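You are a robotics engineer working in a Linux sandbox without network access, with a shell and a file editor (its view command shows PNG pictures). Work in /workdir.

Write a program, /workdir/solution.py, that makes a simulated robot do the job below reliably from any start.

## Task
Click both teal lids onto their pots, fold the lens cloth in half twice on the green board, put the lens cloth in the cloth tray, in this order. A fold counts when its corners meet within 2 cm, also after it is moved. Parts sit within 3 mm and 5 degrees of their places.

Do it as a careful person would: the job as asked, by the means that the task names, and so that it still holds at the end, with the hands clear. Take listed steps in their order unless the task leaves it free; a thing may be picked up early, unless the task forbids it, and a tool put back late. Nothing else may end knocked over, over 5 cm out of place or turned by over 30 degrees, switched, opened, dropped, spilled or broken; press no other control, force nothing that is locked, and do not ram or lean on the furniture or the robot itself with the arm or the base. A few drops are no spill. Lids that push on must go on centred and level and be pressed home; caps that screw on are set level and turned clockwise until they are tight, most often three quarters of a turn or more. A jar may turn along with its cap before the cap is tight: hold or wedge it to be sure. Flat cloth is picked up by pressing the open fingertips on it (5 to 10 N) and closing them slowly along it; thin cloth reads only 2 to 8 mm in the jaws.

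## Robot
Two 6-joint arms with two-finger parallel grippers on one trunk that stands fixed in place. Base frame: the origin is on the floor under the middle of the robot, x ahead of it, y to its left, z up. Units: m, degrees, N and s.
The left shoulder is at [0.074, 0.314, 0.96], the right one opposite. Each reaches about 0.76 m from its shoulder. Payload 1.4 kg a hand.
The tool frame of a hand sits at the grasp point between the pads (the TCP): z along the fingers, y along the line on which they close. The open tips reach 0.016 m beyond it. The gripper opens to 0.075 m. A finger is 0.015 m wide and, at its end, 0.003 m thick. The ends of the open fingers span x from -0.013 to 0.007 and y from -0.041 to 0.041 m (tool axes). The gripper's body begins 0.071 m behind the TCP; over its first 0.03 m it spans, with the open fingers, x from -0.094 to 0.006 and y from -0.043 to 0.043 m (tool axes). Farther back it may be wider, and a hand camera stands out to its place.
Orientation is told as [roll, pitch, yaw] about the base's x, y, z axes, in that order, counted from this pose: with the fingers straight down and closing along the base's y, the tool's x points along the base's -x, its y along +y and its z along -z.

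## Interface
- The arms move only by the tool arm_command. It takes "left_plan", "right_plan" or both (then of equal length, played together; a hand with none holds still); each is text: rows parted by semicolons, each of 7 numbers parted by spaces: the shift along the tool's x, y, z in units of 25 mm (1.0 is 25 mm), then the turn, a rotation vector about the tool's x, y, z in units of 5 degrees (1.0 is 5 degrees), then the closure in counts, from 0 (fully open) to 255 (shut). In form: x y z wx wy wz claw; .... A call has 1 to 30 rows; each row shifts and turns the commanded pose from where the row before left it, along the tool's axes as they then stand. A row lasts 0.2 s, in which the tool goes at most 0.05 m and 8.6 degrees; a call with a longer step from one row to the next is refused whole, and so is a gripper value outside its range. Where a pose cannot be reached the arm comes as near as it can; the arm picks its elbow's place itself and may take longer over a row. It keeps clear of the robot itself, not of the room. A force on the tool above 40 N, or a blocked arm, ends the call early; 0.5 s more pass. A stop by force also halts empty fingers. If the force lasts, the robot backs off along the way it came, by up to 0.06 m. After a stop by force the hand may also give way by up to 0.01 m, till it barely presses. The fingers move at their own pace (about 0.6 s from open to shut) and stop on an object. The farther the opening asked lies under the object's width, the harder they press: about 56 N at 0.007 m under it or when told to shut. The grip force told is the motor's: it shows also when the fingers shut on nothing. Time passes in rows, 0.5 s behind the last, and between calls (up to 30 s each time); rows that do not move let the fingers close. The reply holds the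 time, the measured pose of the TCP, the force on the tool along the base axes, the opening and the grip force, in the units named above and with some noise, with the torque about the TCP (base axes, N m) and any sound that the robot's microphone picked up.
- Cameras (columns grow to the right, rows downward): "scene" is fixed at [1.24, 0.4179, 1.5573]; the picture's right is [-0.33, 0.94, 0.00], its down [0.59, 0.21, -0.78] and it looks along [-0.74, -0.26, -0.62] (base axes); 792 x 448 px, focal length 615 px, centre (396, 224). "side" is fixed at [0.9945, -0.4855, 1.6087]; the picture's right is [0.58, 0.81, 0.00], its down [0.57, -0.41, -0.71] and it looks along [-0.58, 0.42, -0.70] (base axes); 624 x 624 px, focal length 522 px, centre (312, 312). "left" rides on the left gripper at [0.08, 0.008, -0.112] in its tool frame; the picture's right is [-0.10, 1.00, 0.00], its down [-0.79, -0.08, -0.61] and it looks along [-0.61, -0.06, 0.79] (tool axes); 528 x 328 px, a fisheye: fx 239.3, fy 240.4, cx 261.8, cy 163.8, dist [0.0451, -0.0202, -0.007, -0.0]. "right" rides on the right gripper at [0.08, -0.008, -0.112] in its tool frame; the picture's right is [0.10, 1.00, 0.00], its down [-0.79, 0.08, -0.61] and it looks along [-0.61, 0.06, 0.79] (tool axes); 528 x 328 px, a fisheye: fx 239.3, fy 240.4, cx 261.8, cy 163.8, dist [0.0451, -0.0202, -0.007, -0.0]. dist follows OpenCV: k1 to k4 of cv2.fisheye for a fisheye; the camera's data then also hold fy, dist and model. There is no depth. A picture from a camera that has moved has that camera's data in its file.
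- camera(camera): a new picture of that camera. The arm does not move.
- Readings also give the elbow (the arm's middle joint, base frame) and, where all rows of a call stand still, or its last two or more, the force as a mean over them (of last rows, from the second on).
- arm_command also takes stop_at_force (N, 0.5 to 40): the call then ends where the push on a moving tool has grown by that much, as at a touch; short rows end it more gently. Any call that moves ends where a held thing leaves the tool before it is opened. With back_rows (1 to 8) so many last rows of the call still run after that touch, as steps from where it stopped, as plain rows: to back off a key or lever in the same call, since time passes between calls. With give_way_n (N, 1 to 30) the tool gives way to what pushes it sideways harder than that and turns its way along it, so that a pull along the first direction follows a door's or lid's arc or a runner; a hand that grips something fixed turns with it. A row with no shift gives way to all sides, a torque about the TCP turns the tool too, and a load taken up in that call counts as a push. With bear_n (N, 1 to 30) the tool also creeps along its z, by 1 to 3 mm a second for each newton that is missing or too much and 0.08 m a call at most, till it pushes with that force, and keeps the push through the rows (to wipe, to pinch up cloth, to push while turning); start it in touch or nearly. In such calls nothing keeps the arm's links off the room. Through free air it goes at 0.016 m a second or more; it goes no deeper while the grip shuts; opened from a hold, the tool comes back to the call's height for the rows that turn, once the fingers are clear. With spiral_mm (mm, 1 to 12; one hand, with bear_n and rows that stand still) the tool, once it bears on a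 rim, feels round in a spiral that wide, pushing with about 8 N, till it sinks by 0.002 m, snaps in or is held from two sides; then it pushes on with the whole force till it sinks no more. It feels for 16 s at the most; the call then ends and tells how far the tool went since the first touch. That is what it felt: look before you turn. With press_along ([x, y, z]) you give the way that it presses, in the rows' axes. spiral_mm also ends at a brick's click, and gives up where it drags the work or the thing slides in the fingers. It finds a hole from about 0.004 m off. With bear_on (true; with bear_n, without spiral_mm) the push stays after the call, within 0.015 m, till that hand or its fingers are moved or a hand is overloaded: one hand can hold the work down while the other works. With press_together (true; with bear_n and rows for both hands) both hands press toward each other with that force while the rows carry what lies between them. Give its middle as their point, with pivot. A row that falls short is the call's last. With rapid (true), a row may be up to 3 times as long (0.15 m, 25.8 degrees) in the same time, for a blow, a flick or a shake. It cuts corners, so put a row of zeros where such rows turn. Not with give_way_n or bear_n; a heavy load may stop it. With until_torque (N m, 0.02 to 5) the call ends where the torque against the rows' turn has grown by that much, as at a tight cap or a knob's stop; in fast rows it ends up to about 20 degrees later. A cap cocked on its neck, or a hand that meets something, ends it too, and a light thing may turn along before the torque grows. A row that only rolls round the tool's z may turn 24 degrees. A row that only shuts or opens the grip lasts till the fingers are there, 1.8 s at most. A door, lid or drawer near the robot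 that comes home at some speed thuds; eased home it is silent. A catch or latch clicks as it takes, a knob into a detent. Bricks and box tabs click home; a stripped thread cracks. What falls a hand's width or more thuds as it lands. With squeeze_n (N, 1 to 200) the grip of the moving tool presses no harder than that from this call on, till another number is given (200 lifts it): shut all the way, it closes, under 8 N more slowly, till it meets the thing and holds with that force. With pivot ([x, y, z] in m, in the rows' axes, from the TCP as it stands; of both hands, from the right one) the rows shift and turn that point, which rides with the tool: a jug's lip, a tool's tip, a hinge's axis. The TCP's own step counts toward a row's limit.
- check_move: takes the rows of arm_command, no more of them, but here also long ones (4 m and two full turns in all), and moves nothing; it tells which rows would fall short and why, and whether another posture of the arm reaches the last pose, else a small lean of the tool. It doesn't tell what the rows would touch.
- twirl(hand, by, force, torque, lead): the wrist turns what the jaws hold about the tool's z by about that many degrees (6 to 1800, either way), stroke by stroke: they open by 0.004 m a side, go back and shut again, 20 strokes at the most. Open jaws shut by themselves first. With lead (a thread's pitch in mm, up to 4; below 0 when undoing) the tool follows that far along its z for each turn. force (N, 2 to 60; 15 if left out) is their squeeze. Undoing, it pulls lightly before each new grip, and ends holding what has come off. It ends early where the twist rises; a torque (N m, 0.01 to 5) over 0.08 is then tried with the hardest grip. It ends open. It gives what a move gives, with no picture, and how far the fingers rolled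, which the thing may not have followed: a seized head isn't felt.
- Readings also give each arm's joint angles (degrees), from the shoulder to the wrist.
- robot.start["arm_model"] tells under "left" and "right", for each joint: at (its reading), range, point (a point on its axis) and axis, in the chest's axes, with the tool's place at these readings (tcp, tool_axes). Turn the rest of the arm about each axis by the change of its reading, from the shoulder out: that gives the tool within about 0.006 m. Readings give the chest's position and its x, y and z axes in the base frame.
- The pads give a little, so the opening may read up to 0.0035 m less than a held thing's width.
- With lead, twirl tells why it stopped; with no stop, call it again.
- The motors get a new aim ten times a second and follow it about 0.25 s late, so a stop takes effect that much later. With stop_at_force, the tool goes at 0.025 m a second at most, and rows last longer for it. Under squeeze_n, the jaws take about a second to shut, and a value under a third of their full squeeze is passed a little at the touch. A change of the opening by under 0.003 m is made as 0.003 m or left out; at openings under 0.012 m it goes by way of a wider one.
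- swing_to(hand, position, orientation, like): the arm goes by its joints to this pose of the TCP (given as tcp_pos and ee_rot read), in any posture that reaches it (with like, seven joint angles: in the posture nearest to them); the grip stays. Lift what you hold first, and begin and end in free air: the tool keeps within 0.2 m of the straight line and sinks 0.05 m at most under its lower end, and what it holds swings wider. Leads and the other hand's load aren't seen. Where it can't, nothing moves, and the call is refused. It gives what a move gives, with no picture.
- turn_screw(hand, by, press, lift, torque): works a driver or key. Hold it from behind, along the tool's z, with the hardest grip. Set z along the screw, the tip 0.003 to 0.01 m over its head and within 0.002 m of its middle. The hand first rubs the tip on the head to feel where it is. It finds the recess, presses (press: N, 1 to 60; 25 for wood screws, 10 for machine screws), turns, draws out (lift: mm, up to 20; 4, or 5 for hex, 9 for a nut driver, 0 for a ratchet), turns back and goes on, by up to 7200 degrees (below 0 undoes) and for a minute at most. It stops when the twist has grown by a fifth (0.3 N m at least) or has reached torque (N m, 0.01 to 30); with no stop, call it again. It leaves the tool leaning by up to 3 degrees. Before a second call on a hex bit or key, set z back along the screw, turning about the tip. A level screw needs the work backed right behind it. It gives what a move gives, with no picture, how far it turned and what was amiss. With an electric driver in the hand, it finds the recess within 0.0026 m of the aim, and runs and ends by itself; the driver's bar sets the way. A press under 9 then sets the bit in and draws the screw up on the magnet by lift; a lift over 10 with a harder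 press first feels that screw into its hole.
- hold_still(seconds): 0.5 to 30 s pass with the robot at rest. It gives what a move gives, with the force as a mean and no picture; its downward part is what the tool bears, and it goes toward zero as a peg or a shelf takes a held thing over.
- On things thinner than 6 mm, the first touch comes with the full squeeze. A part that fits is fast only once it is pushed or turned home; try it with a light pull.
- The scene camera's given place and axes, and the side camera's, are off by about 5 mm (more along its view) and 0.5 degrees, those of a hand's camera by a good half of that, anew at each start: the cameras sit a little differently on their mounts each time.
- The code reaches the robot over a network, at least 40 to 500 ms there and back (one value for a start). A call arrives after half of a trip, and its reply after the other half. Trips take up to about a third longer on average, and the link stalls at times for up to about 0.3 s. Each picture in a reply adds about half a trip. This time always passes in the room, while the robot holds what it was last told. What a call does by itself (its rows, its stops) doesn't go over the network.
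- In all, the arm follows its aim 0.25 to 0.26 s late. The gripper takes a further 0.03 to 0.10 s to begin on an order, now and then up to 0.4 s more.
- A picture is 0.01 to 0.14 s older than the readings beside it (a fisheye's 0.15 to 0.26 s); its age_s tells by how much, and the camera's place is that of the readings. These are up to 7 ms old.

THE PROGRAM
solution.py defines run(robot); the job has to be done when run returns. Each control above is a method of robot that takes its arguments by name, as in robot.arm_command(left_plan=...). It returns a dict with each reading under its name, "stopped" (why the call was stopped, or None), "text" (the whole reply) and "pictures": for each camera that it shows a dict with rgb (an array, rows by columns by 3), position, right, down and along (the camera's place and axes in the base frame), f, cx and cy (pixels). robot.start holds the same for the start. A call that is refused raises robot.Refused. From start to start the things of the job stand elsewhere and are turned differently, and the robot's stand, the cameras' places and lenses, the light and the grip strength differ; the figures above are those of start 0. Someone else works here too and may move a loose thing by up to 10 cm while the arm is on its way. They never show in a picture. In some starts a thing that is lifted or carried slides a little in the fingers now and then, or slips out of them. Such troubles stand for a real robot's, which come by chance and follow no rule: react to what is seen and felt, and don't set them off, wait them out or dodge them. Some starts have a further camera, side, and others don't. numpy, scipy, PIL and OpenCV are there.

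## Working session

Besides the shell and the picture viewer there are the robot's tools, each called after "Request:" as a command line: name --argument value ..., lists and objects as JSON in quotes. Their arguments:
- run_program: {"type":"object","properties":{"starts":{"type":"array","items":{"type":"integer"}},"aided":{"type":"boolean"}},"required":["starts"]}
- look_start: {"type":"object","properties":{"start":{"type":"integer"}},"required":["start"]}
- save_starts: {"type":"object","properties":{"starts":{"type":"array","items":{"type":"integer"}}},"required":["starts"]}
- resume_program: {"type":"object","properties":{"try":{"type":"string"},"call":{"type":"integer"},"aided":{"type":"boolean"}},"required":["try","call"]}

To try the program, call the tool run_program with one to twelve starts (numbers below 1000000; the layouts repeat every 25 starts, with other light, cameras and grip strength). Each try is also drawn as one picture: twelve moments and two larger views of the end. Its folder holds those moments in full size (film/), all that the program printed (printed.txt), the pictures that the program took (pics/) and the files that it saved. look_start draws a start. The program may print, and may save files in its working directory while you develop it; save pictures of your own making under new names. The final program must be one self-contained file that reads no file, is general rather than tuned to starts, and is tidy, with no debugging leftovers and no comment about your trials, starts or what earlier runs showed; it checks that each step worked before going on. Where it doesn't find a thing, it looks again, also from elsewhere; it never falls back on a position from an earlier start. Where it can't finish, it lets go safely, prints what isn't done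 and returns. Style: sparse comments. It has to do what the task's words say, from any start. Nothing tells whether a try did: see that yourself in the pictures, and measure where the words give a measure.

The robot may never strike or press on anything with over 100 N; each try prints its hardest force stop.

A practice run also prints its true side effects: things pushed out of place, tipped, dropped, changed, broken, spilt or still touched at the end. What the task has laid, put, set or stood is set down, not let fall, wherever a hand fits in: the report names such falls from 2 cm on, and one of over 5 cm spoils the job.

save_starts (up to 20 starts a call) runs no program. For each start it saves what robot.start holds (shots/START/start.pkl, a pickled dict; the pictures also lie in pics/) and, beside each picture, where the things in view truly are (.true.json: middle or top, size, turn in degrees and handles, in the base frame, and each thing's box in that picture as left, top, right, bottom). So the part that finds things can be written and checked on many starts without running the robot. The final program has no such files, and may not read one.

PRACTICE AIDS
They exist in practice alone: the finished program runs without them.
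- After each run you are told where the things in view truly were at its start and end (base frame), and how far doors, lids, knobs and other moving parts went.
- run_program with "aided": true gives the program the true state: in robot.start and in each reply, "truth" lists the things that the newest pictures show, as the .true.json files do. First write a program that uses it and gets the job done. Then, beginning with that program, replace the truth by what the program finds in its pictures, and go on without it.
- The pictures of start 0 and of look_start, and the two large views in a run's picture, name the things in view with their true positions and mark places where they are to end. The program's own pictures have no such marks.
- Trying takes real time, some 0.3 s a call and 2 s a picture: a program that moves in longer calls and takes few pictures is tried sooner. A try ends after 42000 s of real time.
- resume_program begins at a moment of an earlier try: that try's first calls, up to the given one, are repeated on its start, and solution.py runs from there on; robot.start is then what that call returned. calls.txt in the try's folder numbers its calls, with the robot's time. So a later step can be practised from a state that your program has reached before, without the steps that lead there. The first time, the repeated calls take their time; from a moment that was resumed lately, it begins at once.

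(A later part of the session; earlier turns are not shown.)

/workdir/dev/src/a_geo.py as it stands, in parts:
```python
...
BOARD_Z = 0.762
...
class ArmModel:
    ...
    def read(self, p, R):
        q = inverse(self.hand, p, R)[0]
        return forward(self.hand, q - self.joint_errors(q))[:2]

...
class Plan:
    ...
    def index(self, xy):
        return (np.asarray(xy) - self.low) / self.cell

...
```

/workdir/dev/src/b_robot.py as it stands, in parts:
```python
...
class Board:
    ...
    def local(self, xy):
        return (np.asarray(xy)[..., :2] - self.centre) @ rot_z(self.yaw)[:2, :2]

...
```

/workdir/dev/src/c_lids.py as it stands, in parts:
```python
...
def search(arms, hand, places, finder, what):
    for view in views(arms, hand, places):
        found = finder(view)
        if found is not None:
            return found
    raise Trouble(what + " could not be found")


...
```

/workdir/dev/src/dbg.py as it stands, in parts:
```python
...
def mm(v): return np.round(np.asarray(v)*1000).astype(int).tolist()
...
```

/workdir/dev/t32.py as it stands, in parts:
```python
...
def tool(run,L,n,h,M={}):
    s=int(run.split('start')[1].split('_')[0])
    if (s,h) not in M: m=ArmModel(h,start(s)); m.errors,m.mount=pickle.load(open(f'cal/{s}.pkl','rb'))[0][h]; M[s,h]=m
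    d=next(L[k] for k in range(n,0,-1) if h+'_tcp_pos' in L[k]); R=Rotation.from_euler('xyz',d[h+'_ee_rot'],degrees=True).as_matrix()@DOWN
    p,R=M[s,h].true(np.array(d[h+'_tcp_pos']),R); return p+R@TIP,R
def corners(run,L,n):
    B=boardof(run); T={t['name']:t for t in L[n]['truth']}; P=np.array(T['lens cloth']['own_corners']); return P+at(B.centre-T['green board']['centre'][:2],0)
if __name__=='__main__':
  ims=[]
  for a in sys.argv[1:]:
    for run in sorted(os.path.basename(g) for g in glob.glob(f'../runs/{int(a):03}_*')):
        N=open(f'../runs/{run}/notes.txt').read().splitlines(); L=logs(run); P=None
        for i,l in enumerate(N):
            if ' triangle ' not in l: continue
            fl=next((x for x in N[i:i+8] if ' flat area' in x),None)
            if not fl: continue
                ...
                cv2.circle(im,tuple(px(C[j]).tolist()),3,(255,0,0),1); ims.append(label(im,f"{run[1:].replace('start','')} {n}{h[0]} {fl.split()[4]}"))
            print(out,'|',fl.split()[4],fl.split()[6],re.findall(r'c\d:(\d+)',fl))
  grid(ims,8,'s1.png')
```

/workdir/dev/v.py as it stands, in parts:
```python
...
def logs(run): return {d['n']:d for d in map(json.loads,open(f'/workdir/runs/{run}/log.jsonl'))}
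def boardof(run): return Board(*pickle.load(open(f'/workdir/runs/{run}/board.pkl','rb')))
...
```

View /workdir/dev/s1.png

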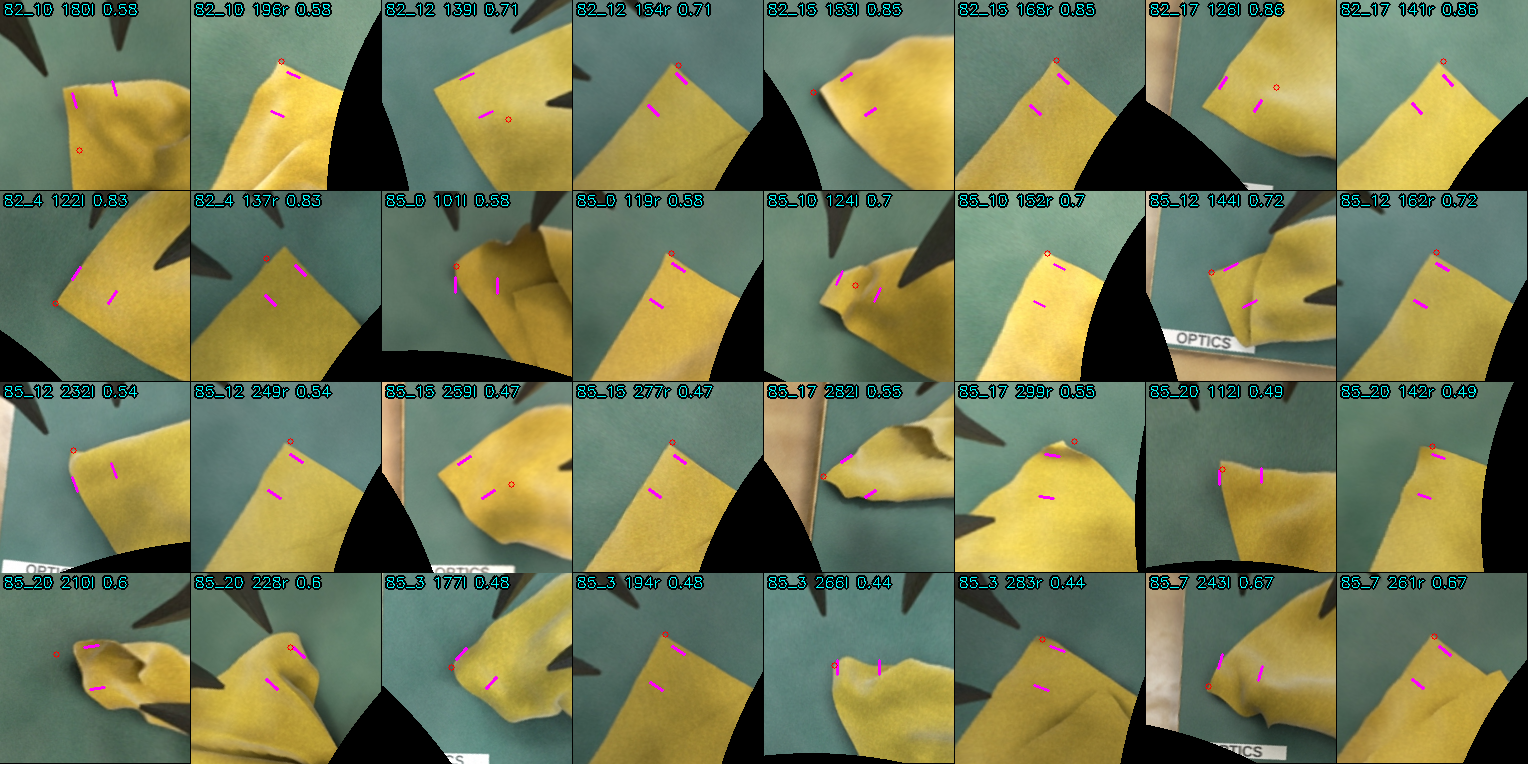

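```bash
cd /workdir/dev; cat > t33.py <<'E'
exec(open('t32.py').read().split("if __name__=='__main__':\n  ims")[0])
for a in sys.argv[1:]:
    for run in sorted(os.path.basename(g) for g in glob.glob(f'../runs/{int(a):03}_*')):
        N=open(f'../runs/{run}/notes.txt').read().splitlines(); L=logs(run); B=boardof(run); num=lambda x:int(x[1:x.index(']')])
        for i,l in enumerate(N):
            if ' triangle ' not in l: continue
            fl=[x for x in N[i:i+16] if ' flat area' in x and not any('SLIP' in y for y in N[i:N.index(x)])]
            if not fl: continue
            pe=[x for x in N[:i] if 'pinch r' in x][-1]; t1=[x for x in N[:N.index(pe)] if ' trail ' in x][-1]; t2=[x for x in N[:i] if ' trail ' in x][-1]
            tip,R=tool(run,L,num(pe),'right'); C=corners(run,L,num(t1)); c=int(re.search(r' c(\d):',t1)[1]); d=B.local(tip)-B.local(C[c])
            C=corners(run,L,num(l)); D=int(re.search(r' c(\d):',l)[1]); Bc=(D+2)%4; hung=[x for x in N[i-2:i] if ' hung ' in x]
            H=B.local(corners(run,L,num(hung[0]))) if hung else None; T=B.local(corners(run,L,num(t2)))
            print(run[1:],num(l),'edge pinch',mm(d),'yaw',pe.split()[5],'| trail xD-xB',mm(T[D,0]-T[Bc,0]),'hung',mm(H[D,0]-H[Bc,0]) if hung else '','zB',mm(C[Bc,2]-BOARD_Z),re.search(r'dist\d+',l)[0],'area',fl[-1].split()[4],re.findall(r'c\d:(\d+)',fl[-1]))
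E
python3 t33.py 82 85
```

```text
82_start10 186 edge pinch [-23, -103] yaw -66 | trail xD-xB 13 hung  zB 1 dist203 area 0.58 ['102', '3']
82_start12 145 edge pinch [-56, -98] yaw -80 | trail xD-xB 8 hung  zB 7 dist257 area 0.71 ['57', '6']
82_start15 159 edge pinch [21, -84] yaw -91 | trail xD-xB 18 hung  zB 1 dist272 area 0.85 ['5', '15']
82_start17 132 edge pinch [77, -70] yaw -82 | trail xD-xB -14 hung  zB 1 dist280 area 0.86 ['2', '1']
82_start4 128 edge pinch [1, -98] yaw 65 | trail xD-xB 45 hung  zB 1 dist269 area 0.83 ['28', '3']
85_start0 108 edge pinch [38, -80] yaw 34 | trail xD-xB 16 hung 41 zB 0 dist235 area 0.71 ['19', '3']
85_start10 131 edge pinch [70, -73] yaw -74 | trail xD-xB 20 hung 11 zB 1 dist243 area 0.78 ['8', '3']
85_start12 151 edge pinch [63, -76] yaw 39 | trail xD-xB -25 hung -22 zB 1 dist217 area 0.85 ['2', '24']
85_start12 239 edge pinch [-56, -84] yaw -51 | trail xD-xB 11 hung 1 zB 1 dist236 area 0.72 ['62', '3']
85_start15 266 edge pinch [-74, -76] yaw 125 | trail xD-xB -52 hung -5 zB 2 dist250 area 0.52 ['68', '3']
85_start17 289 edge pinch [-70, -55] yaw 107 | trail xD-xB 48 hung 24 zB 3 dist230 area 0.65 ['11', '7']
85_start20 119 edge pinch [-7, -100] yaw -22 | trail xD-xB -126 hung -48 zB 13 dist239 area 0.6 ['115', '2']
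85_start20 217 edge pinch [16, -92] yaw 20 | trail xD-xB -55 hung -11 zB 1 dist220 area 0.68 ['26', '5']
85_start3 184 edge pinch [-83, -52] yaw 110 | trail xD-xB -34 hung -36 zB 17 dist233 area 0.6 ['82', '6']
85_start3 273 edge pinch [-44, -87] yaw 139 | trail xD-xB -11 hung 3 zB 6 dist241 area 0.51 ['91', '12']
85_start7 250 edge pinch [-54, -89] yaw 121 | trail xD-xB -45 hung -42 zB 1 dist237 area 0.73 ['20', '1']
```

```bash
cd /workdir/dev; ls; wc -l src/*.py; cat x; cat src/a_geo.py src/b_robot.py
```

```text
b
build.sh
c1.png
c2.png
cal
cal.pkl
cal1.py
cal2.py
col1.py
crop.py
crops.py
dl.py
lg.py
loc
s1.png
s2.png
sheet.py
show.py
src
st.py
sub.py
t1.py
t10.py
t11.py
t12.py
t13.py
t14.py
t15.py
t16.py
t17.py
t2.py
t20.py
t21.py
t22.py
t23.py
t24.py
t25.py
t26.py
t27.py
t28.py
t29.py
t3.py
t30.py
t31.py
t32.py
t33.py
t4.py
t5.py
t6.py
t7.py
t8.py
t9.py
top.py
truths.py
v.py
x
z.py
zz.py
   328 src/a_geo.py
   259 src/b_robot.py
    81 src/base0.py
   363 src/c_lids.py
   346 src/c_old3.py
    28 src/cam0.py
    95 src/d_old2.py
   121 src/d_see.py
    77 src/dbg.py
    60 src/dbg_old2.py
    10 src/e_a.py
     7 src/e_b.py
    10 src/e_c.py
    17 src/e_cal.py
     9 src/e_cal2.py
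    15 src/e_d.py
     5 src/e_d2.py
     5 src/e_l.py
    19 src/e_l2.py
     3 src/e_p.py
   104 src/e_p0.py
   171 src/e_q.py
   220 src/e_q_old.py
     7 src/e_s.py
     8 src/e_t.py
   451 src/f_cloth.py
   181 src/f_old.py
   230 src/f_old2.py
   401 src/f_old3.py
    47 src/x_util.py
  3678 total
#!/bin/bash
cd /workdir/dev; printf 'def run(robot):\n    global LIMIT\n    arms,board=begin(robot); cl=Cloth(arms,board); %s\n' "$1" > src/e_p.py; ./b $2 e_p.py
"""Click both lids onto their pots, spread and fold the lens cloth twice, and lay it in its tray."""
import re
from itertools import combinations

import cv2
import numpy as np
from scipy import ndimage
from scipy.optimize import least_squares
from scipy.spatial.transform import Rotation

HANDS = ("left", "right")
OTHER = {"left": "right", "right": "left"}

# Sizes of the bench and of the things on it, in metres.
TABLE_Z = 0.750
BOARD_Z = 0.762
BOARD_HALF = np.array([0.17, 0.18])

# The arm's geometry; the fingertips are given in the tool frame.
BASE = {"left": np.array([0.06, 0.3, 0.96]), "right": np.array([0.06, -0.3, 0.96])}
SHOULDER, UPPER_ARM, FOREARM, WRIST, ELBOW_ZERO = 0.02, 0.264, 0.2522, 0.074, 13.77
TOOL = np.array([0.044, 0.0, 0.1667])
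TIP = np.array([-0.003, 0.0, 0.016])
FULL_WIDTH = 0.075
STIFFNESS = np.array([80, 80, 80, 10, 10, 10])  # N m a radian

UP = np.array([0.0, 0.0, 1.0])
DOWN = np.diag([-1.0, 1.0, -1.0])


class Trouble(Exception):
    """A step could not be done."""


# ---------------------------------------------------------------- geometry

def vec(*values):
    return np.array(values, float)


def norm(v):
    return np.linalg.norm(v, axis=-1)


def unit(v):
    v = np.asarray(v, float)
    return v / (norm(v)[..., None] + 1e-12)


def at(xy, z):
    return vec(xy[0], xy[1], z)


def across(v):
    return vec(-v[1], v[0])


def bearing(v):
    return np.degrees(np.arctan2(v[1], v[0]))


def toward(degrees):
    return vec(np.cos(np.radians(degrees)), np.sin(np.radians(degrees)))


def wrap(degrees, period=360):
    return (degrees + period / 2) % period - period / 2


def rot_exp(v):
    return Rotation.from_rotvec(v).as_matrix()


def rot_log(R):
    return Rotation.from_matrix(R).as_rotvec()


def rot_x(degrees):
    c, s = toward(degrees)
    return np.array([[1, 0, 0], [0, c, -s], [0, s, c]])


def rot_y(degrees):
    c, s = toward(degrees)
    return np.array([[c, 0, s], [0, 1, 0], [-s, 0, c]])


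def rot_z(degrees):
    c, s = toward(degrees)
    return np.array([[c, -s, 0], [s, c, 0], [0, 0, 1]])


def nearest_rotation(M):
    u, _, v = np.linalg.svd(np.asarray(M, float))
    return u @ v


def aim(yaw, tilt=0.0):
    """Tool axes with level jaws, the fingers leaning by tilt from straight down toward yaw."""
    return rot_z(yaw) @ rot_y(-tilt) @ DOWN


def heading(hand, p):
    return bearing(np.asarray(p)[:2] - BASE[hand][:2])


def forward(hand, q):
    """TCP pose for the joints (heading, shoulder, elbow, pitch, side, roll), and the links' ends."""
    joints = [vec(SHOULDER, 0, 0)]
    for length, angle in ((UPPER_ARM, q[1]), (FOREARM, q[1] + q[2] - ELBOW_ZERO), (WRIST, q[1] + q[2] + q[3])):
        c, s = toward(angle)
        joints.append(joints[-1] + length * vec(s, 0, c))
    turn = rot_z(q[0])
    joints = BASE[hand] + np.array(joints) @ turn.T
    R = turn @ rot_y(q[1] + q[2] + q[3] - 180) @ rot_x(q[4]) @ rot_z(-q[5]) @ DOWN
    return joints[-1] + R @ TOOL, R, joints


def inverse(hand, p, R):
    """Joints for a TCP pose, and how much farther the arm could stretch."""
    w = p - R @ TOOL - BASE[hand]
    turn = np.arctan2(w[1], w[0])
    out, side = vec(np.cos(turn), np.sin(turn), 0), vec(-np.sin(turn), np.cos(turn), 0)
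    pitch = np.arctan2(R[:, 2] @ out, R[2, 2]) % (2 * np.pi)
    lean = np.arcsin(np.clip(R[:, 2] @ side, -1, 1))
    r, u = w @ out - SHOULDER - WRIST * np.sin(pitch), w[2] - WRIST * np.cos(pitch)
    span = np.hypot(r, u)
    bend = np.arccos(np.clip((span ** 2 - UPPER_ARM ** 2 - FOREARM ** 2) / (2 * UPPER_ARM * FOREARM), -1, 1))
    shoulder = np.arctan2(r, u) - np.arctan2(FOREARM * np.sin(bend), UPPER_ARM + FOREARM * np.cos(bend))
    axis = UP * np.sin(pitch) - out * np.cos(pitch)
    roll = np.arctan2(R[:, 1] @ axis, -R[:, 0] @ axis)
    q = np.degrees([turn, shoulder, bend, pitch - shoulder - bend, lean, roll])
    return q + vec(0, 0, ELBOW_ZERO, -ELBOW_ZERO, 0, 0), UPPER_ARM + FOREARM - span


def leeway(hand, p, R):
    """Least distance from a limit of the arm, in degrees or millimetres; below 0 is out of reach."""
    q, slack = inverse(hand, p, R)
    return min(slack * 1000 - 15, 112 - q[1], 168 - q[2], 84 - abs(q[3]), 82 - abs(q[4]), 110 - abs(q[5]))


def with_tip_at(p, R):
    return p - R @ TIP, R


def pushing(hand, p, R, force):
    """The pose to ask of the soft joints so that fingertips resting in this pose push with that force."""
    if not np.any(force):
        return p, R
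    q = inverse(hand, p, R)[0]
    tips = np.array([P + Q @ TIP for P, Q, _ in (forward(hand, q + d) for d in 0.01 * np.eye(7, 6))])
    levers = (tips[:6] - tips[6]) / np.radians(0.01)
    return forward(hand, q + np.degrees(levers @ force / STIFFNESS))[:2]


def between(a, b, t):
    return a[0] + (b[0] - a[0]) * t, a[1] @ rot_exp(rot_log(a[1].T @ b[1]) * t)


def rows_needed(a, b, step, turn):
    angle = np.degrees(norm(rot_log(a[1].T @ b[1])))
    return max(1, int(np.ceil(max(norm(b[0] - a[0]) / step, angle / turn))))


class ArmModel:
    """Maps what the motors read to where the hand and its camera truly are."""

    # Joint offsets (degrees), sag (degrees a metre of lever), camera shift (mm), camera turn (degrees).
    USUAL = vec(0, 0, 0, 0, 0, 0, 1.8, 1.5, 2.2, 0, 0, 0, 0, 0, 0)
    SPREAD = vec(1.5, 1.5, 2, 3, 3, 4, 1, 1, 1, 2.5, 2.5, 2.5, 0.25, 0.25, 0.25)

    def __init__(self, hand, start):
        self.hand = hand
        self.errors = self.USUAL.copy()
        model, picture = start["arm_model"][hand], View(start["pictures"][hand])
        p, R = np.add(model["tcp"], start["chest position"]), nearest_rotation(np.transpose(model["tool_axes"]))
        self.mount = R.T @ (picture.p - p), R.T @ picture.R

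    def joint_errors(self, q):
        p, R, joints = forward(self.hand, q)
        out = toward(q[0])
        shoulder, elbow, wrist, load = (x[:2] @ out for x in (*joints[:3], p - 0.1 * R[:, 2]))
        levers = vec((elbow + load) / 2 - shoulder, load - elbow, load - wrist)
        return self.errors[:6] + np.r_[0, self.errors[6:9] * levers, 0, 0]

    def true(self, p, R):
        q = inverse(self.hand, p, R)[0]
        return forward(self.hand, q + self.joint_errors(q))[:2]

    def read(self, p, R):
        q = inverse(self.hand, p, R)[0]
        return forward(self.hand, q - self.joint_errors(q))[:2]

    def camera_mount(self):
        return self.mount[0] + self.errors[9:12] / 1000, rot_exp(np.radians(self.errors[12:])) @ self.mount[1]

    def true_tool(self, camera_p, camera_R):
        R = camera_R @ self.mount[1].T
        return self.true(camera_p - R @ self.mount[0], R)

    def true_camera(self, camera_p, camera_R):
        p, R = self.true_tool(camera_p, camera_R)
        shift, turn = self.camera_mount()
        return p + R @ shift, R @ turn


# ---------------------------------------------------------------- pictures

class View:
    """A picture with its camera."""

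    def __init__(self, picture):
        self.rgb = np.ascontiguousarray(picture["rgb"])
        self.height, self.width = self.rgb.shape[:2]
        self.p = np.array(picture["position"], float)
        self.R = nearest_rotation(np.transpose([picture["right"], picture["down"], picture["along"]]))
        self.told = self.p, self.R
        self.focal = vec(picture["f"], picture.get("fy", picture["f"]))
        self.centre = vec(picture["cx"], picture["cy"]) - 0.5
        self.fisheye = picture.get("model") == "fisheye"
        self.dist = np.array(picture.get("dist", np.zeros(4)), float)
        self.tool = None

    def bend(self, angle):
        q, k = angle * angle, self.dist
        return angle * (1 + q * (k[0] + q * (k[1] + q * (k[2] + q * k[3]))))

    def pixel(self, points):
        X = (np.asarray(points, float) - self.p) @ self.R
        if not self.fisheye:
            return X[..., :2] / np.maximum(X[..., 2:], 1e-3) * self.focal + self.centre
        r = norm(X[..., :2]) + 1e-12
        scale = self.bend(np.minimum(np.arctan2(r, X[..., 2]), 1.45)) / r
        return X[..., :2] * scale[..., None] * self.focal + self.centre

    def own_rays(self, pixels):
        m = (np.asarray(pixels, float) - self.centre) / self.focal
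        if not self.fisheye:
            return unit(np.concatenate([m, np.ones_like(m[..., :1])], -1))
        r = np.minimum(norm(m), 1.35) + 1e-12
        angle = r
        for _ in range(8):
            angle = angle + r - self.bend(angle)
        return np.concatenate([unit(m) * np.sin(angle)[..., None], np.cos(angle)[..., None]], -1)

    def rays(self, pixels):
        return self.own_rays(pixels) @ self.R.T

    def on_level(self, pixels, z):
        d = self.rays(pixels)
        return self.p + d * ((z - self.p[2]) / np.minimum(d[..., 2], -1e-3))[..., None]

    def inside(self, pixels, border=2):
        ok = np.all((pixels >= border) & (pixels <= vec(self.width, self.height) - 1 - border), -1)
        return ok & (norm((pixels - self.centre) / self.focal) < 1.08) if self.fisheye else ok

    def sample(self, image, pixels):
        pixels = np.asarray(pixels)
        return ndimage.map_coordinates(image, [pixels[..., 1], pixels[..., 0]], order=1, mode="nearest")

    def smooth(self, sigma=0.7):
        return cv2.GaussianBlur(self.rgb.astype(np.float32), (0, 0), sigma)


def hues(image):
    """Log ratios of green to red and of blue to green."""
    logs = np.log(np.asarray(image, np.float32) + 6)
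    return logs[..., 1] - logs[..., 0], logs[..., 2] - logs[..., 1]


class Plan:
    """A level grid on which pictures are redrawn as seen from straight above."""

    def __init__(self, low, high, cell):
        self.low, self.cell = np.asarray(low, float), cell
        self.shape = tuple(np.ceil((np.asarray(high) - self.low) / cell).astype(int)[::-1])
        self.xy = self.place(np.indices(self.shape)[::-1].transpose(1, 2, 0))

    def place(self, cells):
        return self.low + np.asarray(cells) * self.cell

    def index(self, xy):
        return (np.asarray(xy) - self.low) / self.cell

    def draw(self, view, image, z):
        pixels = view.pixel(np.dstack([self.xy, np.zeros(self.shape) + z])).astype(np.float32)
        return cv2.remap(image, pixels, None, cv2.INTER_LINEAR), view.inside(pixels)


def blobs(mask, least):
    """Connected parts of a mask with at least so many cells, the largest first."""
    count, labels, stats, _ = cv2.connectedComponentsWithStats(mask.astype(np.uint8))
    order = sorted(range(1, count), key=lambda k: -stats[k, 4])
    return [labels == k for k in order if stats[k, 4] >= least]


def outline(mask):
    return max(cv2.findContours(mask.astype(np.uint8), cv2.RETR_EXTERNAL, cv2.CHAIN_APPROX_NONE)[0], key=len)[:, 0]


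def disc(radius):
    return cv2.getStructuringElement(cv2.MORPH_ELLIPSE, (2 * radius + 1, 2 * radius + 1))


def opened(mask, radius):
    return cv2.morphologyEx(mask.astype(np.uint8), cv2.MORPH_OPEN, disc(radius)) > 0


def closed(mask, radius):
    return cv2.morphologyEx(mask.astype(np.uint8), cv2.MORPH_CLOSE, disc(radius)) > 0


def edge_points(view, mask, level, reach=4):
    """Sub-pixel outline of a mask where level falls, with the colours inside and outside of it."""
    points = outline(mask).astype(float)
    along = unit(np.roll(points, -4, 0) - np.roll(points, 4, 0))
    outward = np.c_[-along[:, 1], along[:, 0]]
    steps = np.arange(-reach, reach + 0.01, 0.25)
    profile = view.sample(level, points[:, None] + steps[:, None] * outward[:, None])
    middle = (profile[:, :4].mean(1) + profile[:, -4:].mean(1)) / 2
    i, n = np.maximum((profile < middle[:, None]).argmax(1), 1), np.arange(len(points))
    part = np.clip((profile[n, i - 1] - middle) / (profile[n, i - 1] - profile[n, i] + 1e-9), 0, 1)
    points = points + outward * (steps[i - 1] + 0.25 * part)[:, None]
    image = view.smooth()
    inner, outer = (np.stack([view.sample(image[..., k], points + s * reach * outward) for k in range(3)], -1)
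                    for s in (-1, 1))
    keep = view.inside(points, reach)
    return points[keep], inner[keep], outer[keep]


# ---------------------------------------------------------------- the robot

class Arms:
    """Moves the hands through true poses and takes pictures with corrected cameras."""

    def __init__(self, robot):
        self.robot = robot
        self.reply = robot.start
        self.models = {hand: ArmModel(hand, robot.start) for hand in HANDS}
        self.fixed = [name for name in robot.start["pictures"] if name not in HANDS]
        self.fixed_poses = {}
        self.asked = {hand: self.reading(hand) for hand in HANDS}
        self.opening = {hand: FULL_WIDTH if self.width(hand) > 0.07 else 0.0 for hand in HANDS}
        self.push = {hand: np.zeros(3) for hand in HANDS}
        self.heard = ""

    def reading(self, hand):
        turn = Rotation.from_euler("xyz", self.reply[hand + "_ee_rot"], degrees=True).as_matrix()
        return np.array(self.reply[hand + "_tcp_pos"], float), turn @ DOWN

    def pose(self, hand):
        return self.models[hand].true(*self.reading(hand))

    def aimed(self, hand):
        return self.models[hand].true(*self.asked[hand])

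    def tip(self, hand):
        p, R = self.pose(hand)
        return p + R @ TIP

    def width(self, hand):
        return self.reply[hand + "_width"]

    def force(self, hand):
        return np.array(self.reply.get(hand + "_mean force", self.reply[hand + "_force"]), float)

    def correct(self, name, view):
        if name in HANDS:
            view.tool = self.models[name].true_tool(*view.told)
            view.p, view.R = self.models[name].true_camera(*view.told)
        elif name in self.fixed_poses:
            view.p, view.R = self.fixed_poses[name]
        return view

    def look(self, name):
        if name in HANDS:
            # A picture is older than the readings beside it, so the soft arm has to come to rest first.
            self.reply = self.robot.hold_still(seconds=0.7)
        return self.correct(name, View(self.robot.camera(camera=name)["pictures"][name]))

    def send(self, rows, **options):
        plans = {hand + "_plan": ";".join(
            " ".join(f"{v:.4f}" for v in np.r_[shift / 0.025, np.degrees(turn) / 5])
            + f" {round(255 * (1 - opening / FULL_WIDTH))}" for shift, turn, opening in steps)
            for hand, steps in rows.items()}
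        self.reply = self.robot.arm_command(**plans, **options)
        self.heard += str(self.reply.get("heard", ""))
        for hand, steps in rows.items():
            self.opening[hand] = steps[-1][2]
            if self.reply["stopped"] or "bear_n" in options:
                self.asked[hand], self.push[hand] = self.reading(hand), np.zeros(3)
        return self.reply["stopped"]

    def follow(self, paths, **options):
        """Play lists of (position, axes, opening), one row each; returns why it stopped, if it did."""
        now, steps = {hand: self.asked[hand] for hand in paths}, []
        for row in zip(*paths.values()):
            ends = {hand: self.models[hand].read(*goal[:2]) for hand, goal in zip(paths, row)}
            count = max(rows_needed(now[hand], ends[hand], 0.049, 8.4) for hand in paths)
            steps += [{hand: (*between(now[hand], ends[hand], i / count), goal[2]) for hand, goal in zip(paths, row)}
                      for i in range(1, count + 1)]
            now = ends
        now, stopped = dict(self.asked), None
        for first in range(0, len(steps), 30):
            rows = {hand: [] for hand in paths}
            for step in steps[first:first + 30]:
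                for hand, (P, Q, opening) in step.items():
                    p, R = now[hand]
                    rows[hand].append((R.T @ (P - p), rot_log(R.T @ Q), opening))
                    now[hand] = P, Q
            stopped = self.send(rows, **options)
            if stopped: self.robot.say('STOP', stopped[:90], [self.width(h) for h in paths])  # DEBUG
            if stopped and "left the tool" in stopped and all(self.width(hand) > 0.0005 for hand in paths):
                # Only a loose fold has dropped out of the jaws.
                rest = steps[first + max(int(re.search(r"\d+", stopped)[0]) - 1, 1):]
                return self.follow({hand: [(*self.models[hand].true(*step[hand][:2]), step[hand][2]) for step in rest]
                                    for hand in paths}, **options)
            if stopped:
                break
        for hand in paths:
            # The commanded pose is not told, so its estimate is drawn toward the readings.
            off = norm(now[hand][0] - self.reading(hand)[0]) + 1e-6
            trust = 1.0 if stopped or "bear_n" in options else max(0.25, 1 - 0.003 / off)
            self.asked[hand] = between(now[hand], self.reading(hand), trust)
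        return stopped

    def move(self, goals, step=0.04, turn=7.5, rest=0, **options):
        """Straight legs through goals, which hold for each hand a list of (position, axes[, opening])."""
        paths = {hand: [] for hand in goals}
        now = {hand: (*self.aimed(hand), self.opening[hand]) for hand in goals}
        for leg in zip(*goals.values()):
            count = max(rows_needed(now[hand], goal, step, turn) for hand, goal in zip(goals, leg))
            for hand, goal in zip(goals, leg):
                opening = goal[2] if len(goal) > 2 else now[hand][2]
                paths[hand] += [(*between(now[hand], goal, i / count), opening) for i in range(1, count + 1)]
                now[hand] = (goal[0], goal[1], opening)
        return self.follow({hand: path + path[-1:] * rest for hand, path in paths.items()}, **options)

    def go(self, hand, *goals, **options):
        return self.move({hand: goals}, **options)

    def settle(self, goals, within=0.001, tries=3):
        """Make up for what the soft joints leave the hands short of their poses."""
        for _ in range(tries):
            rows = {}
            for hand, goal in goals.items():
                (p, R), (P, Q) = self.reading(hand), self.models[hand].read(*goal[:2])
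                shift, turn = R.T @ (P - p), rot_log(R.T @ Q)
                if within < norm(shift) < 0.03:
                    rows[hand] = [(0.85 * shift, 0.6 * turn.clip(-0.05, 0.05), self.opening[hand])]
            if not rows or self.send(rows):
                break
        for hand in goals:
            self.asked[hand] = self.reading(hand)

    def grip(self, openings, rows=1, **options):
        """Change the openings evenly over so many rows, with the arms still."""
        still = np.zeros(3)
        return self.send({hand: [(still, still, w) for w in np.linspace(self.opening[hand], width, rows + 1)[1:]]
                          for hand, width in openings.items()}, **options)

    def press(self, forces, pace=1.5, rest=1):
        """Change the force with which fingertips push on what they touch, by pace newtons a row."""
        forces = {hand: np.zeros(3) + force for hand, force in forces.items()}
        count = min(28, 1 + int(max(norm(force - self.push[hand]) for hand, force in forces.items()) / pace))
        rows = {}
        for hand, force in forces.items():
            ramp = list(np.linspace(self.push[hand], force, count + 1)) + [force] * rest
            poses = [pushing(hand, *self.asked[hand], f) for f in ramp]
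            rows[hand] = [(R.T @ (P - p), rot_log(R.T @ Q), self.opening[hand])
                          for (p, R), (P, Q) in zip(poses, poses[1:])]
            self.push[hand] = force
        return self.send(rows)

    def relax(self, *hands):
        self.press({hand: 0 for hand in hands}, pace=4, rest=0)
        self.asked.update({hand: self.reading(hand) for hand in hands})

    def swing(self, goals, rest=0):
        """Go to poses along straight lines in the joints, which keeps within their ranges."""
        joints = {hand: (inverse(hand, *self.aimed(hand))[0], inverse(hand, *goal[:2])[0])
                  for hand, goal in goals.items()}

        def sweep(count):
            return {hand: [forward(hand, a + (b - a) * t)[:2] for t in np.linspace(0, 1, count + 1)]
                    for hand, (a, b) in joints.items()}

        paths = sweep(max(rows_needed(a, b, 0.045 / 8, 7.8 / 8)
                          for path in sweep(8).values() for a, b in zip(path, path[1:])))
        openings = {hand: goal[2] if len(goal) > 2 else self.opening[hand] for hand, goal in goals.items()}
        return self.follow({hand: [(*pose, openings[hand]) for pose in path[1:] + path[-1:] * rest]
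                            for hand, path in paths.items()})

    def park(self, *hands):
        """Draw hands back beside the trunk, out of the cameras' way."""
        self.swing({hand: forward(hand, vec(25 if hand == "left" else -25, -22, 118, 58, 0, 0))[:2] for hand in hands})


# ---------------------------------------------------------------- the board and calibration

BENCH = Plan((0.2, -0.8), (0.9, 0.85), 0.003)


class Board:
    half = BOARD_HALF

    def __init__(self, centre, yaw):
        self.centre, self.yaw = np.asarray(centre, float), yaw

    def local(self, xy):
        return (np.asarray(xy)[..., :2] - self.centre) @ rot_z(self.yaw)[:2, :2]

    def place(self, local):
        return self.centre + np.asarray(local) @ rot_z(self.yaw)[:2, :2].T

    def beyond(self, xy):
        return (np.abs(self.local(xy)) - self.half).max(-1)

    def height(self, xy):
        return np.where(self.beyond(xy) < 0, BOARD_Z, TABLE_Z)

    def misfit(self, p, rays):
        """Angles by which rays from p miss the board's edge."""
        steep = np.maximum(-rays[:, 2], 0.05)
        reach = (p[2] - BOARD_Z) / steep
        return self.beyond(p + rays * reach[:, None]) / reach * np.sqrt(steep)


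def rough_board(view):
    image, seen = BENCH.draw(view, view.smooth(), BOARD_Z)
    for part in blobs(opened((hues(image)[0] > 0.09) & seen, 4), 0.06 / BENCH.cell ** 2):
        centre, size, angle = cv2.minAreaRect(outline(part))
        if np.all(np.abs(np.array(size) * BENCH.cell - 0.35) < 0.06):
            return Board(BENCH.place(centre), wrap(angle, 90))
    return None


def board_edge(view, board):
    """Rays, in the camera's axes, to where the board's green top meets the wood."""
    image = view.smooth()
    grid = np.indices(image.shape[:2])[::-1].transpose(1, 2, 0)
    near = board.beyond(view.on_level(grid, BOARD_Z)) < 0.08
    parts = blobs(opened((hues(image)[0] > 0.08) & near, 1), 500)
    if not parts:
        return np.zeros((0, 3))
    points, inner, outer = edge_points(view, parts[0], image[..., 1] - image[..., 0])
    return view.own_rays(points[(hues(inner)[0] > 0.1) & (hues(outer)[0] < -0.09)][::3])


def calibrate(arms, board):
    """Fit the arms' and cameras' errors, and the board's place, to pictures of the board's edge."""
    postures = ((8, 25, 80, 62, -16, -55), (4, 12, 105, 35, -12, -65), (0, 40, 62, 62, 0, 0),
                (-4, 22, 96, 35, 5, 68), (-12, 8, 95, 54, 21, 50), (0, 16, 88, 62, -4, 0))
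    shots = []
    for hand in ("right", "left"):
        mirror = vec(1, 1, 1, 1, 1, 1) if hand == "right" else vec(-1, 1, 1, 1, -1, -1)
        for posture in postures:
            q = mirror * posture + vec(heading(hand, board.centre), 0, 0, 0, 0, 0)
            arms.swing({hand: forward(hand, q)[:2]}, rest=2)
            shots.append((hand, arms.look(hand)))
        arms.park(hand)
    fixed = [(name, arms.look(name)) for name in arms.fixed]
    edges = [board_edge(view, board) for _, view in shots + fixed]

    def unpack(x):
        for k, hand in enumerate(HANDS):
            arms.models[hand].errors = ArmModel.USUAL + ArmModel.SPREAD * x[3 + 15 * k:18 + 15 * k]
        for k, (name, view) in enumerate(fixed):
            shift, turn = x[33 + 6 * k:39 + 6 * k].reshape(2, 3)
            arms.fixed_poses[name] = (view.told[0] + view.told[1] @ (shift * vec(0.005, 0.005, 0.01)),
                                      rot_exp(np.radians(0.5 * turn)) @ view.told[1])
        return Board(board.centre + 0.02 * x[:2], board.yaw + 3 * x[2])

    def misfits(x):
        fitted = unpack(x)
        views = [arms.correct(name, view) for name, view in shots + fixed]
        return [fitted.misfit(view.p, rays @ view.R.T) * view.focal[0] for view, rays in zip(views, edges)]

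    def cost(x, scale):
        pixels = np.concatenate(misfits(x))
        return np.r_[0.35 * np.sign(pixels) * scale * np.sqrt(np.log1p((pixels / scale) ** 2)), x]

    x = np.zeros(33 + 6 * len(fixed))
    for scale in (12, 3, 1.2):
        x = least_squares(cost, x, args=(scale,), max_nfev=12, ftol=1e-3).x
    good = [len(m) > 30 and np.mean(np.abs(m) < 3) > 0.6 for m in misfits(x)]
    return unpack(x), all(sum(g for g, (name, _) in zip(good, shots) if name == hand) >= 5 for hand in HANDS)
```

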